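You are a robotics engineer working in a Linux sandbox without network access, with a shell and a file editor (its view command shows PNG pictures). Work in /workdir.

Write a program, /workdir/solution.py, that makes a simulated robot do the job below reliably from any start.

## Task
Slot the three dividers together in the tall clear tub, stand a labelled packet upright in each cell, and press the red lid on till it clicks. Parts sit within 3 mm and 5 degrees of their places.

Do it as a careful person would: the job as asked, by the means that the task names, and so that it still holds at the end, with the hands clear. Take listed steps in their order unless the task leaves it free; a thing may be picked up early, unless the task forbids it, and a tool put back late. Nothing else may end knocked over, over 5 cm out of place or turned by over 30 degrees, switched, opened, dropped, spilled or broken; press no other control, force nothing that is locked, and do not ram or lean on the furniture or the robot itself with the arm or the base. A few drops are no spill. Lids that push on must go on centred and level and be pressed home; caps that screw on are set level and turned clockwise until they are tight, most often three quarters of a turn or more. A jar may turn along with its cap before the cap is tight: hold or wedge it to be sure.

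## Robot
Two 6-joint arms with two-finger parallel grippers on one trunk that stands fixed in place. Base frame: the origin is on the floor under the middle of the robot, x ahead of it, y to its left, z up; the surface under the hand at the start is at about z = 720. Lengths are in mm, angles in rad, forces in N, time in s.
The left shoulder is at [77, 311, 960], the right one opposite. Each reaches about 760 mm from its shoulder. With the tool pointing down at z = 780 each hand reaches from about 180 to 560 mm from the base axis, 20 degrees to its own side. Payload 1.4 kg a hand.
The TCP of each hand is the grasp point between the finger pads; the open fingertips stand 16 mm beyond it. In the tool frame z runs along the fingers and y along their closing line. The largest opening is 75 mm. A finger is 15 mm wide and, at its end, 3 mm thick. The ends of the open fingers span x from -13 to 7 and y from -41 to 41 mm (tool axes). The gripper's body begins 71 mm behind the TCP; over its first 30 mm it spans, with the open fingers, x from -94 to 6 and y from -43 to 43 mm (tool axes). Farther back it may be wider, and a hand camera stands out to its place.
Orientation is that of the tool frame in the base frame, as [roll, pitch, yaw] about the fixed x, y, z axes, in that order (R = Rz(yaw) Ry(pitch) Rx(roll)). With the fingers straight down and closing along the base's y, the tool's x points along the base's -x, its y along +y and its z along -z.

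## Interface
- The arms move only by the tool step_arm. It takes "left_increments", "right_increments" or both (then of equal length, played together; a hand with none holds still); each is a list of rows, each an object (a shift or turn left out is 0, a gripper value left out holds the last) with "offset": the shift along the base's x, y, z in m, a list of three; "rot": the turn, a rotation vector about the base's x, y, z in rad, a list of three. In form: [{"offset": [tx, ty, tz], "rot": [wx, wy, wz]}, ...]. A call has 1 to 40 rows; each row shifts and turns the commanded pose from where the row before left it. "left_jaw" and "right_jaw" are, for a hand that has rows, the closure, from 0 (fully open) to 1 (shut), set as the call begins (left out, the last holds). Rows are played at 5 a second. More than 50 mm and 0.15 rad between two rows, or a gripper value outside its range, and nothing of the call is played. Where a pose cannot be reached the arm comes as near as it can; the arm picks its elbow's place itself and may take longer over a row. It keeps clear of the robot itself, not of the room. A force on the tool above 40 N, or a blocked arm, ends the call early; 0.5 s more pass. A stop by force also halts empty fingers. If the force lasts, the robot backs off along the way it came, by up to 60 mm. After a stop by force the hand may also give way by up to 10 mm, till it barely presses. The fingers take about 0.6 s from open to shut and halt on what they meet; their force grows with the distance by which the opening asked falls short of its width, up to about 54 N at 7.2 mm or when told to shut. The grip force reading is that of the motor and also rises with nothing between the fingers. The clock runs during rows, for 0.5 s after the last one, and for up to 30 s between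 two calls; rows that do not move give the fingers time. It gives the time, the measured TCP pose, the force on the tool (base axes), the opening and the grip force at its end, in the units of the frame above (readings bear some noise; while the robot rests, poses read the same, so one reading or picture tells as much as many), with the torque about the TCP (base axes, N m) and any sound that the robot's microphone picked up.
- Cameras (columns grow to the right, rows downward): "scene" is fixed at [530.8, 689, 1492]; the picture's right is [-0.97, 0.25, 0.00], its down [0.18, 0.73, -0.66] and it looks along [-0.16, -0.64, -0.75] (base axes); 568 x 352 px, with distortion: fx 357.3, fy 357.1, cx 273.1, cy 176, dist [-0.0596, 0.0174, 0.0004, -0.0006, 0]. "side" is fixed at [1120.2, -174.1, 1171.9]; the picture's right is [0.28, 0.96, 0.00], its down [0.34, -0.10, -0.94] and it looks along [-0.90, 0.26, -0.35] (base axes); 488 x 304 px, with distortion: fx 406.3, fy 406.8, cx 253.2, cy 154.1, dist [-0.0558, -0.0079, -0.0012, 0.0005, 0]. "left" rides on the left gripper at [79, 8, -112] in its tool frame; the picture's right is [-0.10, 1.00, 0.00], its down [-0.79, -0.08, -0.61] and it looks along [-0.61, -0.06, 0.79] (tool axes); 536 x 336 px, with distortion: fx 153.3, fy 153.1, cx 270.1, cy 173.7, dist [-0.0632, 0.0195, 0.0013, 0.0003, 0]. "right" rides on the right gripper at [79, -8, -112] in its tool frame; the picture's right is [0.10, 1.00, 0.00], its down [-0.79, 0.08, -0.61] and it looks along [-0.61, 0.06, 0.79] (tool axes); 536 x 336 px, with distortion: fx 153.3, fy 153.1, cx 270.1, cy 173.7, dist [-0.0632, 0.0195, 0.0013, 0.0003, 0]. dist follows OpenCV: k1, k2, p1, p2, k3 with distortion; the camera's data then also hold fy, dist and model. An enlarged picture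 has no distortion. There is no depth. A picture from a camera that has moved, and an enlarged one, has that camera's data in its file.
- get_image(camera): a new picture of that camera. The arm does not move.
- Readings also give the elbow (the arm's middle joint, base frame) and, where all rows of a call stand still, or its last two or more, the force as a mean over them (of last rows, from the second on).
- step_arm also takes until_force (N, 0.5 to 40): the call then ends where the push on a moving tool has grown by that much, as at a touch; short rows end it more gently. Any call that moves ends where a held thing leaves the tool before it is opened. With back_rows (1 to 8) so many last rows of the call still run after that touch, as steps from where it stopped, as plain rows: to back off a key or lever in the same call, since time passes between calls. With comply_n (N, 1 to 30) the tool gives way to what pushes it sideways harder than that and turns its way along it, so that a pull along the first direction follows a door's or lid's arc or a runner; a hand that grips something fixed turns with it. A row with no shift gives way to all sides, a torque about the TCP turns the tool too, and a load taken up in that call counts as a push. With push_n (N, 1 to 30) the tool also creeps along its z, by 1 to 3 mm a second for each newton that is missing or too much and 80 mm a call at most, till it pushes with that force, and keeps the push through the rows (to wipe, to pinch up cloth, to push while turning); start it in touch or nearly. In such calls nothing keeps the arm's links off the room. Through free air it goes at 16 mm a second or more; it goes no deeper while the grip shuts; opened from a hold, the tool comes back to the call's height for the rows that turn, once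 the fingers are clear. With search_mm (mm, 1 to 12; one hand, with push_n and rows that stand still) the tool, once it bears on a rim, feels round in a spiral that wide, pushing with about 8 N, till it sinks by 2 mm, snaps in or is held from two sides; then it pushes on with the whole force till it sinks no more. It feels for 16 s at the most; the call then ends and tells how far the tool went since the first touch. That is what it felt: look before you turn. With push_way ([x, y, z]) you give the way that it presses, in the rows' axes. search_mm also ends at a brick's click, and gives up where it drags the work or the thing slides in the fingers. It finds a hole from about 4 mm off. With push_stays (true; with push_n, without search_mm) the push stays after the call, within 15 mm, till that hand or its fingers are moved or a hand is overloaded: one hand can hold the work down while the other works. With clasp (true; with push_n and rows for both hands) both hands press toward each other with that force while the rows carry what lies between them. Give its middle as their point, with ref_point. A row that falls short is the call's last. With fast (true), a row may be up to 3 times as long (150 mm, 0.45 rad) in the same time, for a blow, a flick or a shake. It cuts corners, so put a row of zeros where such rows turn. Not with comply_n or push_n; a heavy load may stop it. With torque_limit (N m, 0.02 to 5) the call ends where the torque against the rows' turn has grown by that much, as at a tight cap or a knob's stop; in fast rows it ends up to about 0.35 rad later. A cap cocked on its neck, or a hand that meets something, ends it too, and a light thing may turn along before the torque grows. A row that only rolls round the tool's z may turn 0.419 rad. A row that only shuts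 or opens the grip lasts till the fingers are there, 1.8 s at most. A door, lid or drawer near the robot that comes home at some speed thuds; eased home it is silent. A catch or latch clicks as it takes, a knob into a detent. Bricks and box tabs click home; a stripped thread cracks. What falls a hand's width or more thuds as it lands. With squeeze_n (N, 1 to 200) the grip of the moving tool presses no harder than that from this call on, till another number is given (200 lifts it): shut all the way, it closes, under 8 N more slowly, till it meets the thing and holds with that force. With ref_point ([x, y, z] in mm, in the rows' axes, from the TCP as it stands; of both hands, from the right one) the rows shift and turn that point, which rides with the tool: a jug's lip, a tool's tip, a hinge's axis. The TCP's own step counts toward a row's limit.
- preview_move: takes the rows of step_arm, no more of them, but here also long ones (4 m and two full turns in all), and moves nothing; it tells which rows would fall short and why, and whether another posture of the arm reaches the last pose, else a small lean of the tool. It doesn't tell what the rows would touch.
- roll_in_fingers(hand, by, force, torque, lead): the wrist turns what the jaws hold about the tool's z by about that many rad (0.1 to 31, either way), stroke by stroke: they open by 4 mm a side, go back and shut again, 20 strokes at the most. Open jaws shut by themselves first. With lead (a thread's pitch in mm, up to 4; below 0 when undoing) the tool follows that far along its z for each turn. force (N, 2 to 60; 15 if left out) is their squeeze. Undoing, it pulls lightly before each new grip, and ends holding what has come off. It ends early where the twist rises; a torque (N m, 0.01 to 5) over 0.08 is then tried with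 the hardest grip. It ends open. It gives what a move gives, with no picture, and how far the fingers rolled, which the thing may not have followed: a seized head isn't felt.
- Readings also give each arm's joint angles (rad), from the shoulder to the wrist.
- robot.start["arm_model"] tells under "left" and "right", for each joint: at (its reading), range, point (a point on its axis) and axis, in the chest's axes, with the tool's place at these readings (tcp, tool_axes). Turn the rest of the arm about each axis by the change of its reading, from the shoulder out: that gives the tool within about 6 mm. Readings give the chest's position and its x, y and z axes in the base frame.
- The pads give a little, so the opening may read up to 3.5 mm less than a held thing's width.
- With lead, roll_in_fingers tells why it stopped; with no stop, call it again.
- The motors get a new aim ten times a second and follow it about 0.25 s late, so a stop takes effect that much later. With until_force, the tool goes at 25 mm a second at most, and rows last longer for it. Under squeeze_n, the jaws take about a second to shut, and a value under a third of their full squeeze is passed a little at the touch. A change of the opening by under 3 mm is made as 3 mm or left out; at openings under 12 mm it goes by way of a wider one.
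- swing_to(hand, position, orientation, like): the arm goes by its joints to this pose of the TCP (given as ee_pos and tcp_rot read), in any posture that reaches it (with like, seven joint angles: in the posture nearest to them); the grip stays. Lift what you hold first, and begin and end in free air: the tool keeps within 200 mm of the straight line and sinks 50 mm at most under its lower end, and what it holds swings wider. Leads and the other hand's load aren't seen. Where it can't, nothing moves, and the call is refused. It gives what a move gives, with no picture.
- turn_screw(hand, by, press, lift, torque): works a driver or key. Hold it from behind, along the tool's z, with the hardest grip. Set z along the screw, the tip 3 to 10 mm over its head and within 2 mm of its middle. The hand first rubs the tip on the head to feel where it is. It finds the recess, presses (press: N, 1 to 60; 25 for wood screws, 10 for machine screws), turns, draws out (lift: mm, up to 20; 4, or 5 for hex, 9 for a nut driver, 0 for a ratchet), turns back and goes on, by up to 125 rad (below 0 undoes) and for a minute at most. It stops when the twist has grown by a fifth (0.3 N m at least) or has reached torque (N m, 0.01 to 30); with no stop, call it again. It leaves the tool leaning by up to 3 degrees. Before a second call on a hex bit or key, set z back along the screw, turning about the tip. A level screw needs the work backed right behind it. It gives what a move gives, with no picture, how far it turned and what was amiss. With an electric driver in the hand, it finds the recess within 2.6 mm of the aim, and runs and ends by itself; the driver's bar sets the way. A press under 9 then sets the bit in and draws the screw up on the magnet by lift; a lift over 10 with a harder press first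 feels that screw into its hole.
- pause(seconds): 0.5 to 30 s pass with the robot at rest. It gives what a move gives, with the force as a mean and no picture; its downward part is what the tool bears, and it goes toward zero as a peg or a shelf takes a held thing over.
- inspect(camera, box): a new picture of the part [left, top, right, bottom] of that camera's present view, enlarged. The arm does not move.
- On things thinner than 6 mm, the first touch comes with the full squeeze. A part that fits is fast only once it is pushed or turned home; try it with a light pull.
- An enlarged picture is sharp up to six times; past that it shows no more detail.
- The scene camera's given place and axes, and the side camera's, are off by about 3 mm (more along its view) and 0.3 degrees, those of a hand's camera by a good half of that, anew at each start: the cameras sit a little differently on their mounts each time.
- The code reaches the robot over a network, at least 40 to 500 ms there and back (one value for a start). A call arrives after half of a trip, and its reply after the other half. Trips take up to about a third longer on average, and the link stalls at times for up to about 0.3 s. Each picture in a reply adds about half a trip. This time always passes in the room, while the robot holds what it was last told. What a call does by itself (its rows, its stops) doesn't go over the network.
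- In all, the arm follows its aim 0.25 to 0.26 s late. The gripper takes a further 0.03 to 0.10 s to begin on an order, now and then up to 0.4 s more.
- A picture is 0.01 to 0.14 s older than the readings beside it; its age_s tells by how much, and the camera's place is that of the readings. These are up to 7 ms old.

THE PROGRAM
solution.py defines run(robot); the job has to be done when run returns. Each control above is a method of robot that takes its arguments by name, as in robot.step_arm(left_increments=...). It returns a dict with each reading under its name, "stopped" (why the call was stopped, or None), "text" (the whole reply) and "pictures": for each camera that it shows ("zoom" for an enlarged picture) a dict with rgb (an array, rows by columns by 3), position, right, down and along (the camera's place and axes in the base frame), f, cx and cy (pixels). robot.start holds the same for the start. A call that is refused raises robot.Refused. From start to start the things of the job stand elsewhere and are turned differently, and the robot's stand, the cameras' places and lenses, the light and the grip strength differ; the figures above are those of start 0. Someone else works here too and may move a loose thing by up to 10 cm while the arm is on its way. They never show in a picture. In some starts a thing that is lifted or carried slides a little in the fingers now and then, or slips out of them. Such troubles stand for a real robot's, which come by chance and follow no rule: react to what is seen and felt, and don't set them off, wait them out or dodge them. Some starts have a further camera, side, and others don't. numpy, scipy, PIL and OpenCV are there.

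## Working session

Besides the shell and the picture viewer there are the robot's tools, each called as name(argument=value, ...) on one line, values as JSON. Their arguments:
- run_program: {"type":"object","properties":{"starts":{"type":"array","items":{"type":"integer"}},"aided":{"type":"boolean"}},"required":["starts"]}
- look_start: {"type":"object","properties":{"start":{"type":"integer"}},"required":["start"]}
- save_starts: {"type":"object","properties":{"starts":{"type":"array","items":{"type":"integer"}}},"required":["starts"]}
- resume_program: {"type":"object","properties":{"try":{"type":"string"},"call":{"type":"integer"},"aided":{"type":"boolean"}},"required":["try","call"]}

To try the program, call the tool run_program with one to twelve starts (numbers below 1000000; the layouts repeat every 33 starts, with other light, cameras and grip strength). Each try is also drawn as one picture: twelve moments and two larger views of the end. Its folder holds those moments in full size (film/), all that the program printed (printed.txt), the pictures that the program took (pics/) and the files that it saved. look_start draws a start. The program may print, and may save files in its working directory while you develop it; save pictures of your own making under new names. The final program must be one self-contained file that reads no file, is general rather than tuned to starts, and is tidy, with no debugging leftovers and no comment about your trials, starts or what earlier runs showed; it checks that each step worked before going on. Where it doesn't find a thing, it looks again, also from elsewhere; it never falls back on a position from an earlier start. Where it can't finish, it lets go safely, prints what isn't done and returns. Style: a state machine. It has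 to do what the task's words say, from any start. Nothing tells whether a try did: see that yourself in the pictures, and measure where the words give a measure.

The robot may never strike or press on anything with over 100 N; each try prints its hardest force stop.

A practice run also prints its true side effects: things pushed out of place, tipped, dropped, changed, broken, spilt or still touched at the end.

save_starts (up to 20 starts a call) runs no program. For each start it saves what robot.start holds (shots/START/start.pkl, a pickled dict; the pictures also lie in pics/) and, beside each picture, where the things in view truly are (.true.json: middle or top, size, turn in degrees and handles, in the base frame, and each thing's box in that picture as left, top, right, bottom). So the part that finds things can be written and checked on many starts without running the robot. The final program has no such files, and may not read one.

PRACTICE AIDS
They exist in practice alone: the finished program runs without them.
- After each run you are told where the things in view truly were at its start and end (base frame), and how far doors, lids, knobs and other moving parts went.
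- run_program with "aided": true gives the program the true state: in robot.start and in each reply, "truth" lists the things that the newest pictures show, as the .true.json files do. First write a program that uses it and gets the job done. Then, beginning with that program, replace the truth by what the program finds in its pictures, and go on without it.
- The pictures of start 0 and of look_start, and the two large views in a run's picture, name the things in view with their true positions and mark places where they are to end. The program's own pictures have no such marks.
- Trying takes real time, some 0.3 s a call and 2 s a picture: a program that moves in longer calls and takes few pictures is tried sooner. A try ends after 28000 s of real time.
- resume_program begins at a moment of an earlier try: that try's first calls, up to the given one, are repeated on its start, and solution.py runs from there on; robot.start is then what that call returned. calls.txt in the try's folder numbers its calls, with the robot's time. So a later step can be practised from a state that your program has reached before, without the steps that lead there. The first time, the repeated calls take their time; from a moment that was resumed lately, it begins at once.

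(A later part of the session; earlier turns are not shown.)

```bash
cd /workdir && cat src/f_world.py src/g_plan.py
```

```text
# ---------------------------------------------------------------- the things on the table

class Camera(Frame):
    """A camera, fixed in the room or riding on an arm."""

    def __init__(self, robot, name, belief, arm=None):
        self.robot, self.name, self.lens = robot, name, robot.start["pictures"][name]
        self.mount = (inv(read_pose(robot.start, name)) if arm else np.eye(4)) @ camera_pose(self.lens)
        super().__init__(belief, self.mount, (0.2, 0.2, 0.2, 1.8, 1.8, 3) if arm else (0.3, 0.3, 0.3, 3, 3, 6), arm)

    def view(self, points):
        """An enlarged picture of the points, or None if they are out of sight."""
        local, lens = apply(inv(self.T), points), self.lens
        slopes = local[:, :2] / np.maximum(local[:, 2:], 10)
        spread = np.minimum((slopes ** 2).sum(1, keepdims=True), 1)
        pixels = slopes * (1 + lens.get("dist", [0])[0] * spread) * lens["f"] + (lens["cx"], lens["cy"])
        size = np.array(lens["rgb"].shape[1::-1])
        M = motion(self, self.T)[:2]
        margin = 3 + 2 * lens["f"] * math.sqrt(np.trace(M @ self.belief.covariance @ M.T))
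        low, high = (pixels.min(0) - margin).clip(0, size), (pixels.max(0) + margin).clip(0, size)
        if (high - low).min() < 6:
            return None
        half = size * max(((high - low) / size).max(), 1 / 6) / 2
        middle = ((low + high) / 2).clip(half, size - half)
        frame = np.rint(np.r_[middle - half, middle + half]).astype(int).tolist()
        return View(self.robot.inspect(camera=self.name, box=frame)["pictures"]["zoom"], self)


class Thing(Frame):
    """A part of the job; it stands on the table, sits in another thing or is held by an arm."""

    def __init__(self, belief, shape):
        super().__init__(belief, np.eye(4), (0, 0))
        self.shape, self.found, self.seat = shape, False, None

    @property
    def form(self):
        return PINCHED_PACKET if self.shape is PACKET and isinstance(self.parent, Arm) else self.shape

    def corners(self):
        return apply(self.T, self.shape.bulk.points)

    def seating(self):
        """The seat in which a part in the tub sits well, or None."""
        middle = shift(z=self.shape.height / 2)
        for (index, seat), half in product(enumerate(SEATS[self.shape]), HALF_TURNS):
            off = twist(inv(seat @ half @ middle) @ self.local @ middle) / PLAY[self.shape]
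            if norm(off[:3]) < DEG and norm(off[3:]) < 1:
                return index
        return None

    def stand(self, T):
        lean = 0.8 if self.shape in (PACKET, LID) else 0.2
        self.put(T, doubt((lean, lean, 3, 4, 4, lean)))

    def unsettle(self, scale):
        """Allows for a nudge, or a slide in the fingers, since the thing was last seen."""
        if isinstance(self.parent, Arm):
            give, swing = {PACKET: (0.5, 0.5), TUB: (0.5, 2)}.get(self.shape, (0.05, 2))
            self.loosen(doubt(scale * np.array([give, swing, give, 2, 0.05, 2]), inv(self.local)[:3, 3]))
        elif self.parent:
            self.loosen(doubt(scale * np.array([0.2, 0.05, 0.1, 0.3, 0.2, 0.05])))
        else:
            self.loosen(doubt(scale * np.array([0, 0, 1.5, 2, 2, 0])))


Ghost = namedtuple("Ghost", "form T")
BENCH = [(230, 650, y, y + 315) for y in (-480, -165, 150)]
SEEN, CLEARLY_SEEN = 0.4, 0.55


class World:
    """The arms, cameras and things, and the looking that keeps the belief about them true."""

    def __init__(self, robot):
        self.belief = belief = Belief()
        self.arms = []
        self.arms += [Arm(robot, side, belief, self.arms) for side in ("right", "left")]
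        self.cameras = [Camera(robot, "scene", belief)] + [Camera(robot, a.side, belief, a) for a in self.arms]
        self.tub, self.rest, self.lid = (Thing(belief, shape) for shape in (TUB, REST, LID))
        self.dividers = [Thing(belief, shape) for shape, _ in RACKED]
        self.packets = [Thing(belief, PACKET) for _ in SEATS[PACKET]]
        self.parts = [*self.dividers, *self.packets, self.lid]
        self.base, self.area = Frame(belief, np.eye(4), (0, 0)), None
        for divider, (_, slot) in zip(self.dividers, RACKED):
            divider.put(slot, doubt((0.5, 0.05, 0.2, 0.5, 0.3, 0.05)), self.rest)

    def others(self, *things):
        return [t for t in (self.tub, self.rest, *self.parts) if t.found and t not in things]

    def inside(self, holder):
        return [part for part in self.parts if part.parent is holder]

    def loose(self, shape):
        return [part for part in self.parts if part.shape is shape and part.seat is None]

    def free_seats(self, shape):
        return sorted(set(range(len(SEATS[shape]))) - {part.seat for part in self.parts if part.shape is shape})

    def mark_area(self):
        """Notes where things may be put down: between those of the job, short of the far side's clutter."""
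        corners = np.concatenate([t.corners().clip(None, 490 if t.shape is PACKET else np.inf) for t in self.others()])
        self.area = Solid([(x + a, y + b, z) for x, y, _ in corners
                           for a, b, z in product((-10, 10), (-10, 10), (0, TABLE + RIM))])

    def spots(self, step):
        (x0, y0, _), (x1, y1, _) = self.area.points.min(0), self.area.points.max(0)
        return product(np.arange(x0, x1, step), np.arange(y0, y1, step), [TABLE])

    def obstacles(self, *ignored):
        chest = apply(shift(50, 0, 800), walls(250, 870, 65))
        return np.concatenate([chest[chest[:, 0] > 100]] + [apply(t.T, t.shape.skin) for t in self.others(*ignored)])

    def sightings(self, views, things):
        result = []
        for view in views:
            robot = [(gripper(round(arm.gap))[:-2], arm) for arm in self.arms]
            robot += [(arm.limbs(), self.base) for arm in self.arms if arm is not view.camera.parent]
            result += [Sighting(view, thing, robot + [(t.shape.opaque, t) for t in self.others(thing)])
                       for thing in things]
        return result

    def look(self, things, cameras=None, enough=SEEN):
        """Measures the things anew; returns those that are not where they were believed to be."""
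        points = np.concatenate([thing.corners() for thing in things])
        views = [view for view in (camera.view(points) for camera in cameras or self.cameras) if view]
        movable = dict.fromkeys(things + [t.parent for t in things if isinstance(t.parent, Thing)])
        before = self.belief.save()

        def attempt(doubted):
            self.belief.restore(before)
            for thing in movable:
                thing.unsettle(4 if any(thing in (t, t.parent) for t in doubted) else 1)
            prior, sightings = self.belief.save(), self.sightings(views, things)
            match(self.belief, sightings)
            return merit(sightings) - 5 * len(doubted), sightings, prior, self.belief.mean - prior[0]

        def share(thing):
            return support([s for s in best[1] if s.thing is thing]) - 0.1 * (thing is self.tub and not thing.parent)

        best = attempt([])
        doubted = [t for t in things if share(t) < CLEARLY_SEEN and t.seat is None]
        if doubted:
            best = max(best, attempt(doubted), key=lambda result: result[0])
        missing, (_, sightings, prior, change) = [t for t in things if share(t) < enough], best
        self.belief.restore(prior)
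        fit(self.belief, [s for s in sightings if s.thing not in missing and support([s]) > 0.3], change, (2, 1.5, 1.2))
        return missing

    def sweep(self, thing, region, cameras):
        """Upright poses in the region (x from, to, y from, to) where the thing's outline shows: score, x, y, yaw."""
        x_range, y_range = np.reshape(region, (2, 2))
        corners = np.array(list(product(x_range + (-40, 40), y_range + (-40, 40), (TABLE, TABLE + RIM))))
        views = [view for view in (camera.view(corners) for camera in cameras) if view]
        grid = np.array(list(product(range(-50, 51, 5), range(-50, 51, 5), [0])))
        steps = [(grid @ view.camera.T[:3, :3]).T[..., None].astype(np.float32) for view in views]
        shape = rest_shape([(d.shape, d.local) for d in self.inside(thing)]) if thing is self.rest else thing.shape
        found = []
        for x, y, yaw in product(np.arange(*x_range, 105) + 52, np.arange(*y_range, 105) + 52,
                                 np.arange(0, math.pi, min(0.2, 14 / shape.length))):
            total = np.zeros(len(grid))
            for view, step in zip(views, steps):
                sighting = Sighting(view, Ghost(shape, upright(x, y, TABLE, yaw)))
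                if shape is not TUB:
                    sighting.cull()
                place, _, run, normal = sighting.outline(120)
                across, down, depth = step + place.T[:, None].astype(np.float32)
                columns, rows = view.centre[0] + view.f * across / depth, view.centre[1] + view.f * down / depth
                total += view.score(shape, columns, rows, run, normal, 2) / (worth(run).sum() + 2)
            found += [(total[k], x + grid[k, 0], y + grid[k, 1], yaw) for k in np.argsort(-total)[:12]]
        return found

    def seek(self, things, regions, cameras=None):
        """Searches the regions for lost things of one shape; tells whether all were found."""
        things, cameras = list(things), cameras or self.cameras
        found = np.array([row for region in regions for row in self.sweep(things[0], region, cameras)])
        for other in self.others():
            if not other.parent:
                found = found[other.shape.bulk.gap(apply(inv(other.T), found[:, 1:] * (1, 1, 0) + (0, 0, TABLE + 10))) > 8]
        for score, x, y, yaw in distinct(found[np.argsort(-found[:, 0])], (0, 1, 1, 0), 25, len(things) + 3):
            if not things or score < 0.05 * len(cameras):
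                break
            thing = things[0]
            thing.stand(upright(x, y, TABLE, yaw))
            group = [thing] + self.inside(thing)
            shown = group[1:] if thing is self.rest else group[:1]
            for member in group:
                member.found = True
            if len(self.look(shown, cameras)) < len(shown):
                things.pop(0)
            else:
                for member in group:
                    member.found = False
        return not things


# ---------------------------------------------------------------- which hand takes what, and how

class Handling:
    """The ways to hold a shape: tool poses in its frame with their costs, the opening and the squeeze."""

    def __init__(self, pinches, width, opening, squeeze, leans=(0,)):
        tilts = np.arange(-20, 51, 5)
        self.grasps = np.array([at @ turn(y=-tilt * DEG) @ DOWN for at, _ in pinches for tilt in tilts])
        self.costs = np.array([cost + ((tilt - 12) / 25) ** 2 + (max(0, tilt - 30) / 12) ** 2
                               for _, cost in pinches for tilt in tilts])
        self.width, self.opening, self.squeeze, self.leans = width, opening, squeeze, leans


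HANDLING = {
    SHORT: Handling([(shift(x, 0, 60), abs(x) / 25) for x in (0, -8, -35)], 3, 16, 50),
    LONG: Handling([(shift(x, 0, 60), (x / 50) ** 2) for x in (-46, -38, -30, -24, 18, 24, 30)], 3, 16, 50),
    PACKET: Handling([(shift(x, 0, 88), (x / 14) ** 2) for x in (0, -14)], 3, 24, 12, (0, -7, 7, -14, 14)),
    LID: Handling([(shift(x, 0, 33), (x / 14) ** 2) for x in (0, -16)], 14, 40, 40),
    TUB: Handling([(upright(0, y, 98, 0), 0) for y in (-58.5, 58.5)]
                  + [(upright(71.5, 0, 98, yaw), 0.5) for yaw in (-math.pi / 2, math.pi / 2)], 3, 22, 50)}
PRESSING = Handling([(upright(0, 0, 27, k * math.pi / 4), abs(k) / 2) for k in (0, -1, 1)], 0, 56, 0)
CARRY, NARROW, TUB_ROOM = TABLE + RIM + 10, 9, 10
REGRASP, RESTAND, MAKE_ROOM = 6.0, 9.0, 8.0

Plan = namedtuple("Plan", "cost thing arm approach grasp parent target")


def strain(arm, tools):
    """The cost of tool poses: it rises toward the arm's limits and is infinite beyond them."""
    room = arm.room(tools).min(-1) - 0.06
    return np.where(room > 0, 2 * (1 - room / 0.25).clip(0) ** 2, np.inf)


def crowding(tools, opening, points):
    """The cost of tool poses (n, 4, 4) for how near the hand comes to the points and the table."""
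    solids, costs = gripper(opening), []
    corners = np.concatenate([solid.points for solid in solids])
    for T in tools:
        near = apply(inv(T), points)
        near = near[(np.abs(near) < (115, 60, 210)).all(1)]
        room = min([solid.gap(near).min(initial=99) for solid in solids] + [apply(T, corners)[:, 2].min() - TABLE])
        costs.append(2 * max(0, 1 - (room - 2) / 7) ** 2 if room > 2 else np.inf)
    return np.array(costs)


def reach_costs(arm, poses, grasps):
    """Costs (..., half turn, grasp) of holding a thing at poses (..., 4, 4) and straight above them."""
    poses = poses[..., None, None, :, :]
    raised = poses.copy()
    raised[..., 2, 3] = np.maximum(poses[..., 2, 3] + 20, CARRY)
    holds = HALF_TURNS[:, None] @ grasps
    eased = strain(arm, arm.link.leaned(raised @ holds, raised[..., :3, 3], MOST_EASE))
    return np.maximum(strain(arm, poses @ holds), np.minimum(strain(arm, raised @ holds), eased + 2))


def hold_costs(arm, T, grasps, opening, points):
    """Like reach_costs for one pose, with the obstacles counted."""
    costs = reach_costs(arm, T, grasps)
    able = np.isfinite(costs)
    costs[able] += crowding((T @ HALF_TURNS[:, None] @ grasps)[able], opening, points)
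    return costs


def opening_for(thing):
    way = HANDLING[thing.shape]
    return way.width + NARROW if thing.parent and thing.T[2, 3] < TABLE + 10 else way.opening


def pick_options(arm, thing, points):
    """For each grasp: the cost of taking the thing so, the tool's approach and its hold, in the thing's frame."""
    way, top = HANDLING[thing.shape], shift(z=thing.shape.height - 8)
    leaning = np.array([top @ turn(x=lean * DEG) @ inv(top) @ way.grasps for lean in way.leans])
    costs = np.array([hold_costs(arm, thing.T, grasps, opening_for(thing), points) + abs(lean) / 3
                      for grasps, lean in zip(leaning, way.leans)])
    each = np.arange(len(way.grasps))
    lean, half = np.divmod(costs.reshape(-1, len(each)).argmin(0), 2)
    return costs[lean, half, each] + way.costs, HALF_TURNS[half] @ leaning[lean, each], HALF_TURNS[half] @ way.grasps


@lru_cache(None)
def seat_crowding(shape, index):
    """Crowding (half turn, grasp) of a seat by the tub and the short divider."""
    way = HANDLING[shape]
    points = np.r_[TUB.skin, apply(SEATS[SHORT][0], SHORT.skin)] if shape is LONG else TUB.skin
    tools = shift(z=TABLE) @ SEATS[shape][index] @ HALF_TURNS[:, None] @ way.grasps
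    return crowding(tools.reshape(-1, 4, 4), way.width, points + (0, 0, TABLE)).reshape(2, -1)


def seat_costs(arms, tubs, shape, index):
    """Costs (tub pose, arm, grasp) of holding a part in a seat."""
    return np.stack([(reach_costs(arm, tubs @ SEATS[shape][index], HANDLING[shape].grasps)
                      + seat_crowding(shape, index)).min(1) for arm in arms], 1)


def pairings(world, tubs, shape):
    """Costs (tub pose, free seat, loose part) of seating the parts in one go, and of doing it as best may be.

    Only a single pose of the tub counts as an obstacle to picking them up.
    """
    skin = apply(tubs[0], TUB.skin if len(tubs) == 1 else TUB.skin[:0])
    take = np.array([[pick_options(arm, part, np.r_[world.obstacles(part, world.tub), skin])[0] for arm in world.arms]
                     for part in world.loose(shape)])
    put = np.stack([seat_costs(world.arms, tubs, shape, index) for index in world.free_seats(shape)], 1)
    direct = (put[:, :, None] + take).min((3, 4))
    twice = (put + HANDLING[shape].costs).min((2, 3))[:, :, None] + take.min((1, 2)) + REGRASP
    return direct, np.minimum(direct, twice if shape in (PACKET, LID) else 100).clip(None, 100)


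def outlook(world, tubs):
    """For each pose of the tub, the cost of seating all loose parts."""
    return np.sum([[costs[linear_sum_assignment(costs)].sum() for costs in pairings(world, tubs, shape)[1]]
                   for shape in filter(world.loose, SEATS)], 0)


def footprints(shape, poses):
    span = np.linspace(-0.5, 0.5, 9)
    foot = np.array(list(product(span * shape.length, span * shape.width, [5])))
    return foot @ poses[:, :3, :3].transpose(0, 2, 1) + poses[:, None, :3, 3]


def clearance(shape, poses, other):
    return other.form.bulk.gap(apply(inv(other.T), footprints(shape, poses))).min(1)


def free_places(world, shape, spots, others, room, overhang=0):
    """Upright poses at the spots (x, y, z), within the working area, that leave that much room to the others."""
    poses = np.array([upright(*spot, k * math.pi / 12) for spot in spots for k in range(12)])
    poses = poses[world.area.gap(footprints(shape, poses)).max(1) < overhang]
    for other in others:
        poses = poses[clearance(shape, poses, other) > room]
    return poses


def best_plan(world, thing, parent, targets, extras=0.0):
    """The cheapest way to bring the thing to one of the targets (poses on parent, with extra costs), or None."""
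    best, way, points = None, HANDLING[thing.shape], world.obstacles(thing)
    for arm in world.arms:
        take, approaches, holds = pick_options(arm, thing, points)
        for target, extra in zip(targets, np.broadcast_to(extras, len(targets))):
            costs = take + hold_costs(arm, parent.T @ target if parent else target, holds, way.width, points) + extra
            half, k = np.unravel_index(costs.argmin(), costs.shape)
            if costs[half, k] < (best.cost if best else np.inf):
                best = Plan(costs[half, k], thing, arm, approaches[k], holds[k], parent, target @ HALF_TURNS[half])
    return best


def plan_staging(world, part, tub, indices):
    """A move to a place on the table from where a new grip can bring the part to one of the seats of a tub there."""
    way, others = HANDLING[part.shape], [Ghost(TUB, tub), *world.others(part, world.rest)]
    places = free_places(world, part.shape, world.spots(25), others + [world.rest], 25)
    if part.shape is LID:
        on_rest = apply(world.rest.T, list(product((-20, 0, 20), (-15, 0, 15), [REST_TOP])))
        places = np.concatenate([places, free_places(world, LID, on_rest, others, 15, overhang=40)])
    put = np.min([seat_costs(world.arms, tub[None], part.shape, index)[0] for index in indices], 0)
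    reach = np.stack([reach_costs(arm, places, way.grasps).min(1) for arm in world.arms], 1)
    onward = (reach + put + way.costs).min((1, 2))
    there = (reach + [pick_options(arm, part, world.obstacles(part))[0] for arm in world.arms]).min((1, 2))
    likely = np.argsort(there + onward)[:12]
    return best_plan(world, part, None, places[likely], onward[likely])


def plan_restanding(world):
    """A move of the tub, or first of a packet in its way, where that makes the rest of the job much easier."""
    tub, packets = world.tub, [packet for packet in world.packets if not packet.parent]
    places = free_places(world, TUB, world.spots(15), world.others(tub, *world.inside(tub), *packets), TUB_ROOM)
    places = np.concatenate([[tub.T], places[norm((places - tub.T)[:, :3, 3]) < 200]])
    moves = RESTAND + norm((places - tub.T)[:, :3, 3]) / 100
    moves += sum(MAKE_ROOM * (clearance(TUB, places, packet) <= TUB_ROOM) for packet in packets)
    staying, totals = outlook(world, places[:1])[0], moves + outlook(world, places)
    ranked = np.array([(k, *places[k, :2, 3], yaw_of(places[k])) for k in np.argsort(totals) if totals[k] < staying])
    likely = [int(row[0]) for row in distinct(ranked, (0, 1, 1, 60), 25, 15)]
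    totals[likely] = [moves[k] + outlook(world, places[[k]])[0] for k in likely]
    better = [k for k in likely if totals[k] < staying]
    plan = best_plan(world, tub, None, places[better], totals[better])
    for packet in packets if plan else ():
        if clearance(TUB, plan.target[None], packet) <= TUB_ROOM:
            return plan_staging(world, packet, plan.target, world.free_seats(PACKET))
    return plan


def plan_seating(world, shape):
    """The next move for the parts of a shape, from the best sharing of the seats among them."""
    (direct,), (costs,) = pairings(world, world.tub.T[None], shape)
    for i, k in sorted(zip(*linear_sum_assignment(costs)), key=lambda pair: costs[pair]):
        part, index = world.loose(shape)[k], world.free_seats(shape)[i]
        plans = [best_plan(world, part, world.tub, [SEATS[shape][index]])]
        if shape in (PACKET, LID) and (direct[i, k] > costs[i, k] or not plans[0]):
            plans.insert(0, plan_staging(world, part, world.tub.T, [index]))
        if any(plans):
            return next(filter(None, plans))
    return None


def plan_pressing(world):
    """The hand, astride the lid's handle, that can press on the lid with the shortest lever, or None."""
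    lid, way = world.lid, PRESSING
    costs = np.array([hold_costs(arm, lid.T, way.grasps, way.opening, world.obstacles(lid, *world.inside(world.tub)))
                      + way.costs + norm(lid.T[:2, 3] - arm.link.base[:2]) / 50 for arm in world.arms])
    side, half, k = np.unravel_index(costs.argmin(), costs.shape)
    grasp = HALF_TURNS[half] @ way.grasps[k]
    plan = Plan(costs.min(), lid, world.arms[side], grasp, grasp, world.tub, SEATS[LID][0])
    return plan if np.isfinite(plan.cost) else None
```

```bash
cd /workdir && cat src/c_vision.py; cat dev/dbg.py dev/hook.py var/drop.py t3.py
```

```text
# ---------------------------------------------------------------- what is believed of poses

def doubt(spread, pivot=(0, 0, 0)):
    """Covariance of a pose that may turn about pivot and shift by spread (deg, mm, in its own axes)."""
    root = np.diag(np.repeat(spread, 6 // len(spread)) * np.repeat([DEG, 1], 3))
    root[3:, :3] = np.cross(pivot, root[:3, :3]).T
    return root @ root.T


class Belief:
    """One Gaussian over the errors of all things, cameras and arms."""

    def __init__(self):
        self.mean, self.covariance, self.anchors = np.zeros(0), np.zeros((0, 0)), {}

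    def extend(self, covariance):
        span = slice(len(self.mean), len(self.mean) + len(covariance))
        self.mean = np.r_[self.mean, np.zeros(len(covariance))]
        self.covariance = block_diag(self.covariance, covariance)
        return span

    def fade(self, span, keep, fresh):
        self.mean[span] *= keep
        self.covariance[span] *= keep
        self.covariance[:, span] *= keep
        self.covariance[span, span] += fresh

    def confine(self, H, sigma):
        """Takes in that H times the errors is within about sigma of its mean."""
        shared = H @ self.covariance
        self.covariance -= shared.T @ np.linalg.solve(shared @ H.T + np.diag(np.square(sigma)), shared)

    def save(self):
        return self.mean.copy(), self.covariance.copy(), dict(self.anchors)

    def restore(self, saved):
        self.mean, self.covariance, self.anchors = (part.copy() for part in saved)


class Frame:
    """An uncertain pose that rides on a parent frame, or on the robot's base."""

    basis = np.eye(6)

    def __init__(self, belief, T, spread, parent=None):
        self.belief, self.span = belief, belief.extend(np.zeros((6, 6)))
        self.put(T, doubt(spread), parent)

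    def put(self, local, covariance, parent=None):
        self.belief.anchors[self] = parent, local
        self.belief.fade(self.span, 0, covariance)

    def loosen(self, covariance):
        self.belief.fade(self.span, 1, covariance)

    @property
    def parent(self):
        return self.belief.anchors[self][0]

    @property
    def local(self):
        return self.belief.anchors[self][1] @ untwist(self.belief.mean[self.span])

    @property
    def T(self):
        return self.parent.T @ self.local if self.parent else self.local


def motion(frame, into):
    """The matrix that turns a change of the belief into the frame's twist, in the axes of into."""
    M = np.zeros((6, len(frame.belief.mean)))
    while frame:
        A = inv(into) @ frame.T
        spin, slide = A[:3, :3] @ frame.basis.reshape(2, 3, -1)
        M[:, frame.span] = np.r_[spin, slide + np.cross(A[:3, 3], spin.T).T]
        frame = frame.parent
    return M


# ---------------------------------------------------------------- outlines in pictures

def camera_pose(picture):
    axes = np.array([picture["right"], picture["down"], picture["along"]]).T
    return pose(Rotation.from_matrix(axes).as_matrix(), picture["position"])


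class View:
    """An enlarged picture and the frame of the camera that took it."""

    def __init__(self, picture, camera):
        self.rgb, self.camera = np.asarray(picture["rgb"]), camera
        self.last = np.array(self.rgb.shape[1::-1], np.float32) - 1
        self.f, self.centre = float(picture["f"]), np.array([picture["cx"], picture["cy"]], np.float32) - 0.5
        self.cache = {}

    def pixels(self, points):
        return points[..., :2] * (self.f / np.maximum(points[..., 2:], 1)) + self.centre

    def inside(self, pixels):
        within = (pixels > 3) & (pixels < self.last - 3)
        return within[..., 0] & within[..., 1]

    def drift(self, points, directions):
        """How far the points' pixels go along the directions for a twist in the camera's frame."""
        depth = points[:, 2:]
        push = np.c_[directions, -(directions * points[:, :2] / depth).sum(1)] * self.f / depth
        return np.c_[np.cross(points, push), push]

    def channel(self, name):
        if name not in self.cache:
            r, g, b = cv2.split(cv2.GaussianBlur(self.rgb.astype(np.float32), (0, 0), 0.7))
            self.cache[name] = {"pale": 0.45 * g + 0.55 * b, "red": r - np.maximum(g, b),
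                                "yellow": np.minimum(r, g) - b}[name]
        return self.cache[name]

    def sample(self, name, pixels):
        flat = pixels.reshape(len(pixels), -1, 2).astype(np.float32)
        values = cv2.remap(self.channel(name), flat, None, cv2.INTER_LINEAR, borderMode=cv2.BORDER_REPLICATE)
        return values.reshape(pixels.shape[:-1])

    def responses(self, shape, reach):
        """For 24 directions, how clearly (of 127) the shape's channel falls that way near each pixel."""
        key = shape.channel, shape.contrast, reach
        if key in self.cache:
            return self.cache[key]
        if reach:
            disc = cv2.getStructuringElement(cv2.MORPH_ELLIPSE, (2 * reach + 1,) * 2)
            maps = [cv2.dilate(m, disc) for m in self.responses(shape, 0).view(np.uint8)]
            maps = [cv2.blur(m, (2 * reach - 1,) * 2).view(np.int8) - cv2.blur(m, (61, 61)).view(np.int8) for m in maps]
        else:
            y, x = np.mgrid[-5:6, -5:6]
            maps = []
            for a in np.arange(12) * math.pi / 12:
                across, along = x * math.cos(a) + y * math.sin(a), y * math.cos(a) - x * math.sin(a)
                kernel = -across * np.exp(-across ** 2 / 1.6 - along ** 2 / 40)
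                kernel[np.abs(kernel) < 0.15] = 0
                maps.append(cv2.filter2D(self.channel(shape.channel), -1, kernel / kernel.clip(0).sum()))
            maps = np.array(maps + [-m for m in maps])
            maps = 127 * (maps / shape.contrast).clip(0, 1) * (maps > 0.8 * maps.max(0))
        self.cache[key] = maps = np.array(maps, np.int8)
        maps[:, [0, -1]] = maps[:, :, [0, -1]] = 0
        return maps

    def score(self, shape, columns, rows, run, normal, reach):
        """How much of an outline lies near edges, beyond chance, for each of many sets of its pixels."""
        maps = self.responses(shape, reach)
        way = np.round(np.arctan2(normal[:, 1], normal[:, 0]) / (math.pi / 12)).astype(np.int32) % 24
        u, v = ((p + 0.5).clip(0, last).astype(np.int32) for p, last in zip((columns, rows), self.last))
        return maps.take((way * maps.shape[1] + v) * maps.shape[2] + u) @ (worth(run) / 127).astype(np.float32)


CHANCE = 0.25


def worth(run):
    return (norm(run) / 4).clip(0, 1)


class Sighting:
    """A thing in a view. Screens are (solids, frame) that may stand in the way."""

    def __init__(self, view, thing, screens=()):
        self.view, self.thing, self.screens = view, thing, list(screens)
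        self.shape, self.unhidden = thing.form, thing.form.edges
        self.length = self.matched = 0.0

    def cull(self):
        """Keeps the pieces of edge that nothing hides."""
        shape, eye, T = self.shape, self.view.camera.T[:3, 3], self.thing.T
        keep = np.ones(len(shape.edges), bool)
        for solids, frame in [(shape.opaque, self.thing)] + self.screens:
            S = inv(frame.T)
            keep &= ~hidden(solids, apply(S, eye), apply(S @ T, shape.edges[:, 0]), -0.3 if frame is self.thing else 1)
        self.unhidden = shape.edges[keep]

    def outline(self, most=None):
        """The pieces of outline in sight: place before the camera, pixel, half run and outward normal."""
        view, T = self.view, inv(self.view.camera.T) @ self.thing.T
        facing = np.einsum("nfk,nk->nf", self.unhidden[:, 2:], self.unhidden[:, 0] - inv(T)[:3, 3])
        edges = self.unhidden[facing[:, 0] * facing[:, 1] < 0]
        middle, half, first, second = moved(T, edges[::1 + len(edges) // most] if most else edges).transpose(1, 0, 2)
        pixel = view.pixels(middle)
        run = (view.pixels(middle + half) - view.pixels(middle - half)) / 2
        normal = run[:, ::-1] * [1, -1] / (norm(run)[:, None] + 1e-9)
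        normal *= np.sign(((view.pixels(middle + 0.1 * (first + second)) - pixel) * normal).sum(1))[:, None]
        keep = (middle[:, 2] > 15) & (norm(run) > 0.4)
        return middle[keep], pixel[keep], run[keep], normal[keep]

    def motion(self):
        C = self.view.camera.T
        return motion(self.thing, C) - motion(self.view.camera, C)

    def measure(self, reach):
        """Looks across the outline for edges: drift, offset (px) and weight of each piece."""
        outline = self.outline()
        place, pixel, run, normal = (part[self.view.inside(outline[1])] for part in outline)
        self.length, self.matched = worth(run).sum(), 0.0
        if not len(place):
            return np.zeros((0, 6)), np.zeros(0), np.zeros(0)
        steps = np.arange(-math.ceil(2 * reach) - 2, math.ceil(2 * reach) + 2.1, 0.5)
        grid = (pixel[:, None, None] + steps[:, None, None] * normal[:, None, None]
                + np.linspace(-0.85, 0.85, 7)[:, None] * run[:, None, None])
        profile = self.view.sample(self.shape.channel, grid)
        falls = profile[:, :-4] - profile[:, 4:]
        fall, steps = falls.mean(2) - 0.5 * falls.std(2), steps[3:-3]
        before, here, after = fall[:, :-2], fall[:, 1:-1], fall[:, 2:]
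        clear = np.where((here >= before) & (here > after), here.clip(0) / self.shape.contrast, 0) ** 2
        clear = clear / (clear + 0.3)
        best = np.arange(len(place)), (clear * np.exp(-0.5 * (steps / reach) ** 2)).argmax(1)
        bend = np.minimum(before[best] - 2 * here[best] + after[best], -1e-6)
        offset = steps[best[1]] + (0.25 * (before[best] - after[best]) / bend).clip(-0.25, 0.25)
        weight = worth(run) * clear[best]
        self.matched = weight @ np.exp(-0.5 * (offset / 1.5) ** 2)
        return self.view.drift(place, normal), offset, weight / (1 + (offset / reach) ** 2) ** 2


def support(sightings):
    """The share of the outlines that was found on edges."""
    return sum(s.matched for s in sightings) / (sum(s.length for s in sightings) + 3)


def merit(sightings):
    return sum(s.matched - CHANCE * s.length for s in sightings)


def fit(belief, sightings, start=0.0, reaches=(6, 4, 3, 2, 1.5, 1.2)):
    """Updates the belief so that the outlines lie on edges; returns its squared surprise at that."""
    if not sightings:
        return 0.0
    prior, P = belief.mean, belief.covariance
    belief.mean = prior + start
    for s in sightings:
        s.cull()
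    motions = [s.motion() for s in sightings]
    values, vectors = np.linalg.eigh(np.concatenate(motions) @ P @ np.concatenate(motions).T)
    root = P @ np.concatenate(motions).T @ (vectors[:, values > 1e-10] / np.sqrt(values[values > 1e-10]))
    for reach in reaches:
        drifts, offsets, weights = zip(*(s.measure(reach) for s in sightings))
        J = np.concatenate([d @ (M @ root) for d, M in zip(drifts, motions)])
        offset = np.concatenate([o + d @ (M @ (belief.mean - prior)) for o, d, M in zip(offsets, drifts, motions)])
        w = weight = np.concatenate(weights) / max(1.0, reach / 2) ** 2
        for _ in range(4):
            remaining = np.linalg.inv(np.eye(J.shape[1]) + (J.T * w) @ J)
            step = remaining @ (J.T @ (w * offset))
            w = weight / (1 + ((offset - J @ step) / (0.5 * reach)) ** 2)
        belief.mean = prior + root @ step
    belief.covariance = P - root @ (np.eye(len(step)) - remaining) @ root.T
    for s in sightings:
        s.measure(reaches[-1])
    return step @ step


def guesses(belief, sightings, count=3):
    """Changes of the belief, drawn from its own spread, that bring the outlines nearest to edges."""
    values, vectors = np.linalg.eigh(belief.covariance)
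    root, tests = vectors * np.sqrt(values.clip(0)), []
    for s in sightings:
        s.cull()
        place, pixel, run, normal = s.outline(90)
        if len(place):
            drift = np.stack([s.view.drift(place, np.tile(axis, (len(place), 1))) for axis in np.eye(2)], 1)
            tests.append((s, pixel, run, normal, drift @ (s.motion() @ root)))
    if not tests:
        return []
    stacked = np.concatenate([test[-1] for test in tests])
    _, strength, ways = np.linalg.svd(stacked.reshape(-1, len(root)) / math.sqrt(len(stacked)), full_matrices=False)
    ways, strength = ways[strength > 0.7], strength[strength > 0.7]
    if norm(strength) < 2:
        return []
    random, best, scale = np.random.default_rng(0), np.zeros((1, len(ways))), 1.3
    for draws in (int(np.clip(20 * strength @ strength, 1500, 20000)), 60, 60):
        tried = (best + scale * random.normal(size=(draws, *best.shape))).reshape(-1, len(ways)).astype(np.float32)
        reach, total = int(np.clip(scale * norm(strength) / 8, 1, 3)) * 2, -0.05 * (tried ** 2).sum(1)
        for s, pixel, run, normal, drift in tests:
            moves = tried @ np.ascontiguousarray((drift @ ways.T).transpose(1, 2, 0), np.float32)
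            total += s.view.score(s.shape, *(moves + pixel.T[:, None].astype(np.float32)), run, normal, reach)
        best, scale = distinct(tried[np.argsort(-total)], strength, 0.3 * scale * norm(strength), 25), scale / 2.5
    return distinct(best, strength, 4, count) @ ways @ root.T


def distinct(rows, scale, apart, count):
    """The first rows that lie that far apart."""
    kept = []
    while len(rows) and len(kept) < count:
        kept.append(rows[0])
        rows = rows[norm((rows - rows[0]) * scale) > apart]
    return np.array(kept)


def match(belief, sightings):
    """Fits the outlines from several beginnings and keeps the best fit."""
    prior, results = belief.save(), []
    for start in [0.0, *guesses(belief, sightings)]:
        surprise = fit(belief, sightings, start)
        results.append((merit(sightings) - 0.1 * surprise, belief.mean - prior[0]))
        belief.restore(prior)
    return fit(belief, sightings, max(results, key=lambda result: result[0])[1], (2, 1.5, 1.2))
import pickle,sys,time,glob
np.set_printoptions(precision=2,suppress=True,linewidth=200)
U=np.repeat([DEG,1],3)
def tile(ims,n,sc=1):
    h=max(i.shape[0] for i in ims);w=max(i.shape[1] for i in ims)
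    ims=[np.pad(i,((0,h-i.shape[0]),(0,w-i.shape[1]),(0,0))) for i in ims]
    while len(ims)%n: ims.append(ims[0]*0)
    o=np.vstack([np.hstack(ims[i:i+n]) for i in range(0,len(ims),n)])
    return cv2.resize(o,None,fx=sc,fy=sc,interpolation=cv2.INTER_AREA if sc<1 else cv2.INTER_CUBIC) if sc!=1 else o
def draw(sightings,sc=1.0,gain=1.3,text='',view=None):
    im=cv2.resize(np.clip((view or sightings[0].view).rgb[...,::-1]*gain,0,255).astype(np.uint8),None,fx=sc,fy=sc,interpolation=cv2.INTER_CUBIC)
    for s in sightings:
        o=s.outline();_,px,run,n=[p[s.view.inside(o[1])] for p in o];_,off,w=s.measure(1.2)
        for p,r,o,ww in zip(px,run,off,w):
            l=min(1,np.linalg.norm(r)/4)
            a,b=[tuple(np.rint(((p+k*r+.5)*sc-.5)*16).astype(int).tolist()) for k in(-.3,.3)]
            cv2.line(im,a,b,(0,255,0) if ww/l>.3 else (255,0,255),1,cv2.LINE_AA,4)
    cv2.putText(im,text+' '+' '.join('%.2f'%support([s]) for s in sightings),(3,14),0,.45,(0,255,255))
    return im
# ======== development hooks (not part of the final program)
import os,traceback
NAMES={'packet':'yellow label packet','lid':'red tub lid','short divider':'short divider','long divider':'long divider','tub':'tall clear tub','divider rest':'divider rest'}
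class Dev: log=[];truth={};n=0;last=[];job=None;t0=time.time();moves=[];save=True;dir='.'
class Proxy:
    def __init__(s,r): s.r=r;s.start=r.start;s.Refused=r.Refused;Dev.log.append(('start',{},r.start))
    def __getattr__(s,name):
        def f(**k):
            r=getattr(s.r,name)(**k);rr=dict(r)
            if r.get('pictures'): rr['pictures']={c:dict(p,rgb=cv2.imencode('.png',np.asarray(p['rgb']))[1]) for c,p in r['pictures'].items()} if Dev.save else None
            Dev.log.append((name,k,rr))
            for t in r.get('truth') or []: Dev.truth[(t['name'],tuple(t['centre']))]=t
            if r.get('stopped'): print('   STOPPED',len(Dev.log)-1,r['stopped'])
            if name!='inspect':
                for l in r['text'].split('\n'):
                    if not l.startswith(('left','right','chest','clock')): print('   TEXT',len(Dev.log)-1,l)
            return r
        return f
def versus(t):
    c=apply(t.T,(0,0,t.shape.height/2));T=[u for u in Dev.truth.values() if u['name']==NAMES[t.shape.name]]
    if not T: return ''
    u=min(T,key=lambda u:norm(c-u['centre']))
    return 'err %s yaw %.1f tilt %.1f/%s'%((c-u['centre']).round(1),wrap(yaw_of(t.T)-u.get('yaw',0)*DEG,math.pi)/DEG,tilt_of(t.T)/DEG,u.get('tilt'))
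_sight=World.sightings
def sight(self,views,things):
    Dev.last=views;return _sight(self,views,things)
World.sightings=sight
_look=World.look
def look(self,things,*a,**k):
    Dev.truth={};t0=time.process_time();r=_look(self,things,*a,**k);Dev.n+=1;dt=time.process_time()-t0
    S=_sight(self,Dev.last,things)
    for s in S: s.cull();s.measure(1.2)
    print('  look %d c%d %.1fs'%(Dev.n,len(Dev.log)-1,dt),' | '.join('%s%s %.2f (%s) %s'%('MISSING '*(t in r),t.shape.name[:6].strip(),support([s for s in S if s.thing is t]),' '.join('%s%.2f/%d'%(s.view.camera.name[0],support([s]),s.length) for s in S if s.thing is t),versus(t)) for t in things))
    p=Dev.job.plan
    if p and p.thing in things and p.thing.parent and p.thing.parent is not self.rest: print('       misfit',(twist(inv(p.parent.T@p.target if p.parent else p.target)@p.thing.T)/U).round(1),'gap',p.arm.gap,'F',p.arm.reply[p.arm.side+'_wrist_force'],'slid',(twist(inv(p.grasp)@inv(p.thing.local))/U).round(1) if p.thing.parent is p.arm else '')
    if Dev.last: cv2.imwrite(Dev.dir+'/look%03d.jpg'%Dev.n,tile([draw([s for s in S if s.view is v],text='%d %s'%(Dev.n,v.camera.name)) for v in Dev.last],3),[1,88])
    return r
World.look=look
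_play=Arm.play
def play(self,aims,*a,**k):
    q0=self.q;r=_play(self,aims,*a,**k);Dev.moves.append((self.side,q0,np.array(aims),self.q,self.reply[self.side+'_wrist_force'],self.reply[self.side+'_ft_torque'],len(Dev.log)-1));return r
Arm.play=play
_settle=Arm.settle
def settle(self,tool,points,*a,**k):
    n=len(Dev.log);m=self.miss(tool,points);r=_settle(self,tool,points,*a,**k);print('       settle %.1f %.1f -> %.1f %.1f in %d'%(*m,*self.miss(tool,points),len(Dev.log)-n));return r
Arm.settle=settle
_lower=Job.lower
def lower(self,h):
    n=len(Dev.moves);r=_lower(self,h);print('       lower %d: %.1f %.1f in %d%s'%(h,*self.miss(h),len(Dev.moves)-n,'' if r else ' BLOCKED'));return r
Job.lower=lower
import io
Dev.states=[];Dev.resume=None
def named(): return {k:v for k,v in globals().items() if isinstance(v,Shape) or (isinstance(v,type) and v.__module__==Job.__module__)}
def freeze(job):
    ids={id(v):k for k,v in named().items()};ids[id(job.world.arms[0].robot)]='robot'
    for c in job.world.cameras: ids[id(c.lens)]='lens '+c.name
    b=io.BytesIO();p=type('P',(pickle.Pickler,),{'persistent_id':lambda s,o:ids.get(id(o))})(b);p.dump(job.__dict__);return b.getvalue()
def thaw(data,robot,start):
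    N=dict(named(),robot=robot,**{'lens '+c:p for c,p in start['pictures'].items()})
    return type('P',(pickle.Unpickler,),{'persistent_load':lambda s,k:N[k]})(io.BytesIO(data)).load()
def resume(folder,call,state=None):
    start,states=pickle.load(open('/workdir/runs/%s/states.pkl'%folder,'rb'));_,name,n,data=[s for s in states if s[0]==call][0]
    def init(self,robot): self.__dict__=thaw(data,robot,start);Dev.log[:]=[('start',{},start)]+[None]*call;Dev.n=n;Dev.job=self
    Job.__init__=init;Job.survey=lambda self:getattr(self,state or name)
def traced(name):
    f=getattr(Job,name)
    def g(self,*a,**k):
        Dev.job=self;p=self.plan
        print(name.upper(),'c%d %.0fs'%(len(Dev.log)-1,time.time()-Dev.t0),*(('%s %s cost %.1f at %s grasp %s tilt %.0f to %s'%(p.thing.shape.name,p.arm.side,p.cost,p.thing.T[:2,3].round(),p.grasp[:3,3].round(),180-tilt_of(p.grasp)/DEG,p.target[:3,3].round()),) if name=='approach' else ()))
        if Dev.save: Dev.states.append((len(Dev.log)-1,name,Dev.n,freeze(self)))
        return f(self,*a,**k)
    setattr(Job,name,g)
for name in list(vars(Job))[list(vars(Job)).index('survey'):]:
    if callable(getattr(Job,name,None)) and not name.startswith('_'): traced(name)
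_run=run
_print=print
Dev.out=None
def print(*a,**k):
    t=' '.join(map(str,a))
    if not Dev.save: return _print(t)
    Dev.out=Dev.out or open('full.txt','w');Dev.out.write(t+'\n');Dev.out.flush()
    if not t.startswith((' ','CHOOSE','APPROACH','GRIP','LIFT','CARRY','INSERT','RELEASE','CHECK','WITHDRAW','REPORT','SURVEY','CALIB','FINISH')) or 'heard' in t: _print(t[-900:])
def run(robot):
    cv2.setNumThreads(1)
    try: _run(Proxy(robot))
    except Exception: print(traceback.format_exc())
    finally:
        if Dev.save: pickle.dump(Dev.log,open('log.pkl','wb'));pickle.dump(Dev.moves,open('moves.pkl','wb'));pickle.dump((Dev.log[0][2],Dev.states),open('states.pkl','wb'))
    print('END c%d %.0fs'%(len(Dev.log)-1,time.time()-Dev.t0))
_distinct=distinct
def distinct(rows,scale,apart,count):
    r=_distinct(rows,scale,apart,count)
    if apart==25: print('  candidates',' '.join('%.2f(%d,%d)'%tuple(x[:3]) for x in r))
    return r
_lift=Job.lift;DROPPED=set();RNG=np.random.default_rng()
def lift(self):
    arm,t=self.plan.arm,self.plan.thing
    if t not in DROPPED and t.shape in SHAPES:
        DROPPED.add(t);h=HEIGHTS[t.shape].pop(0);print('INJECT drop',t.shape.name,h)
        arm.slide(shift(z=h)@arm.T,self.foot(arm));arm.jaws(arm.gap+6);arm.jaws(0,HANDLING[t.shape].squeeze) if h>19 else None
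        if h<=19: arm.slide(shift(z=25)@arm.T);arm.jaws(0,12)
        raise Stopped
    return _lift(self)
Job.lift=lift
SHAPES=(TUB,SHORT,LONG,PACKET,LID);HEIGHTS={TUB:[22],SHORT:[10],LONG:[12,22],PACKET:[8,12,16,22,28,36],LID:[30]}
import os;os.environ['OMP_NUM_THREADS']=os.environ['OPENBLAS_NUM_THREADS']='1'
exec(open('dev/env.py').read())
from lay import things
def world_at(st,seed=None):
    class R: start=pickle.load(open('shots/%d/start.pkl'%st,'rb'))
    j=Job(R);w=j.world;k=0
    for t in things(st):
        T=upright(*t['centre'][:2],t['foot_top_z'][0],t.get('yaw',0)*DEG) if 'foot_top_z' in t else None
        if t['name']=='tall clear tub': w.tub.stand(T)
        if t['name']=='red tub lid': w.lid.stand(T)
        if t['name']=='short divider': w.rest.stand(T@shift(z=-14))
        if t['name']=='yellow label packet': w.packets[k].stand(T);k+=1
    for t in (w.tub,w.rest,*w.parts): t.found=True
    if seed is not None:
        n=w.arms[1].span.stop;w.belief.mean[:n]+=np.random.default_rng(seed*100+st).multivariate_normal(np.zeros(n),w.belief.covariance[:n,:n])
    w.mark_area();return j
if __name__=='__main__':
  for st in range(33):
    j=world_at(st,int(sys.argv[1]));w=j.world;o='%2d'%st;t0=time.time()
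    try:
        for n in range(20):
            if j.choose()!=j.approach: break
            p=j.plan;j.weighed|=p.thing.shape is not PACKET;o+=' %s%s%s%.0f'%('' if p.parent else '*',p.thing.shape.name[:2].title(),p.arm.side[0],p.cost)
            p.thing.put(p.target,doubt((0,0)),p.parent)
            if p.parent: p.thing.seat=int(np.argmin([norm((s-p.target)[:3,3]) for s in SEATS[p.thing.shape]]))
    except GiveUp as e: o+=' FAIL '+str(e)
    print(o,'%.1fs'%(time.time()-t0),flush=True)
```

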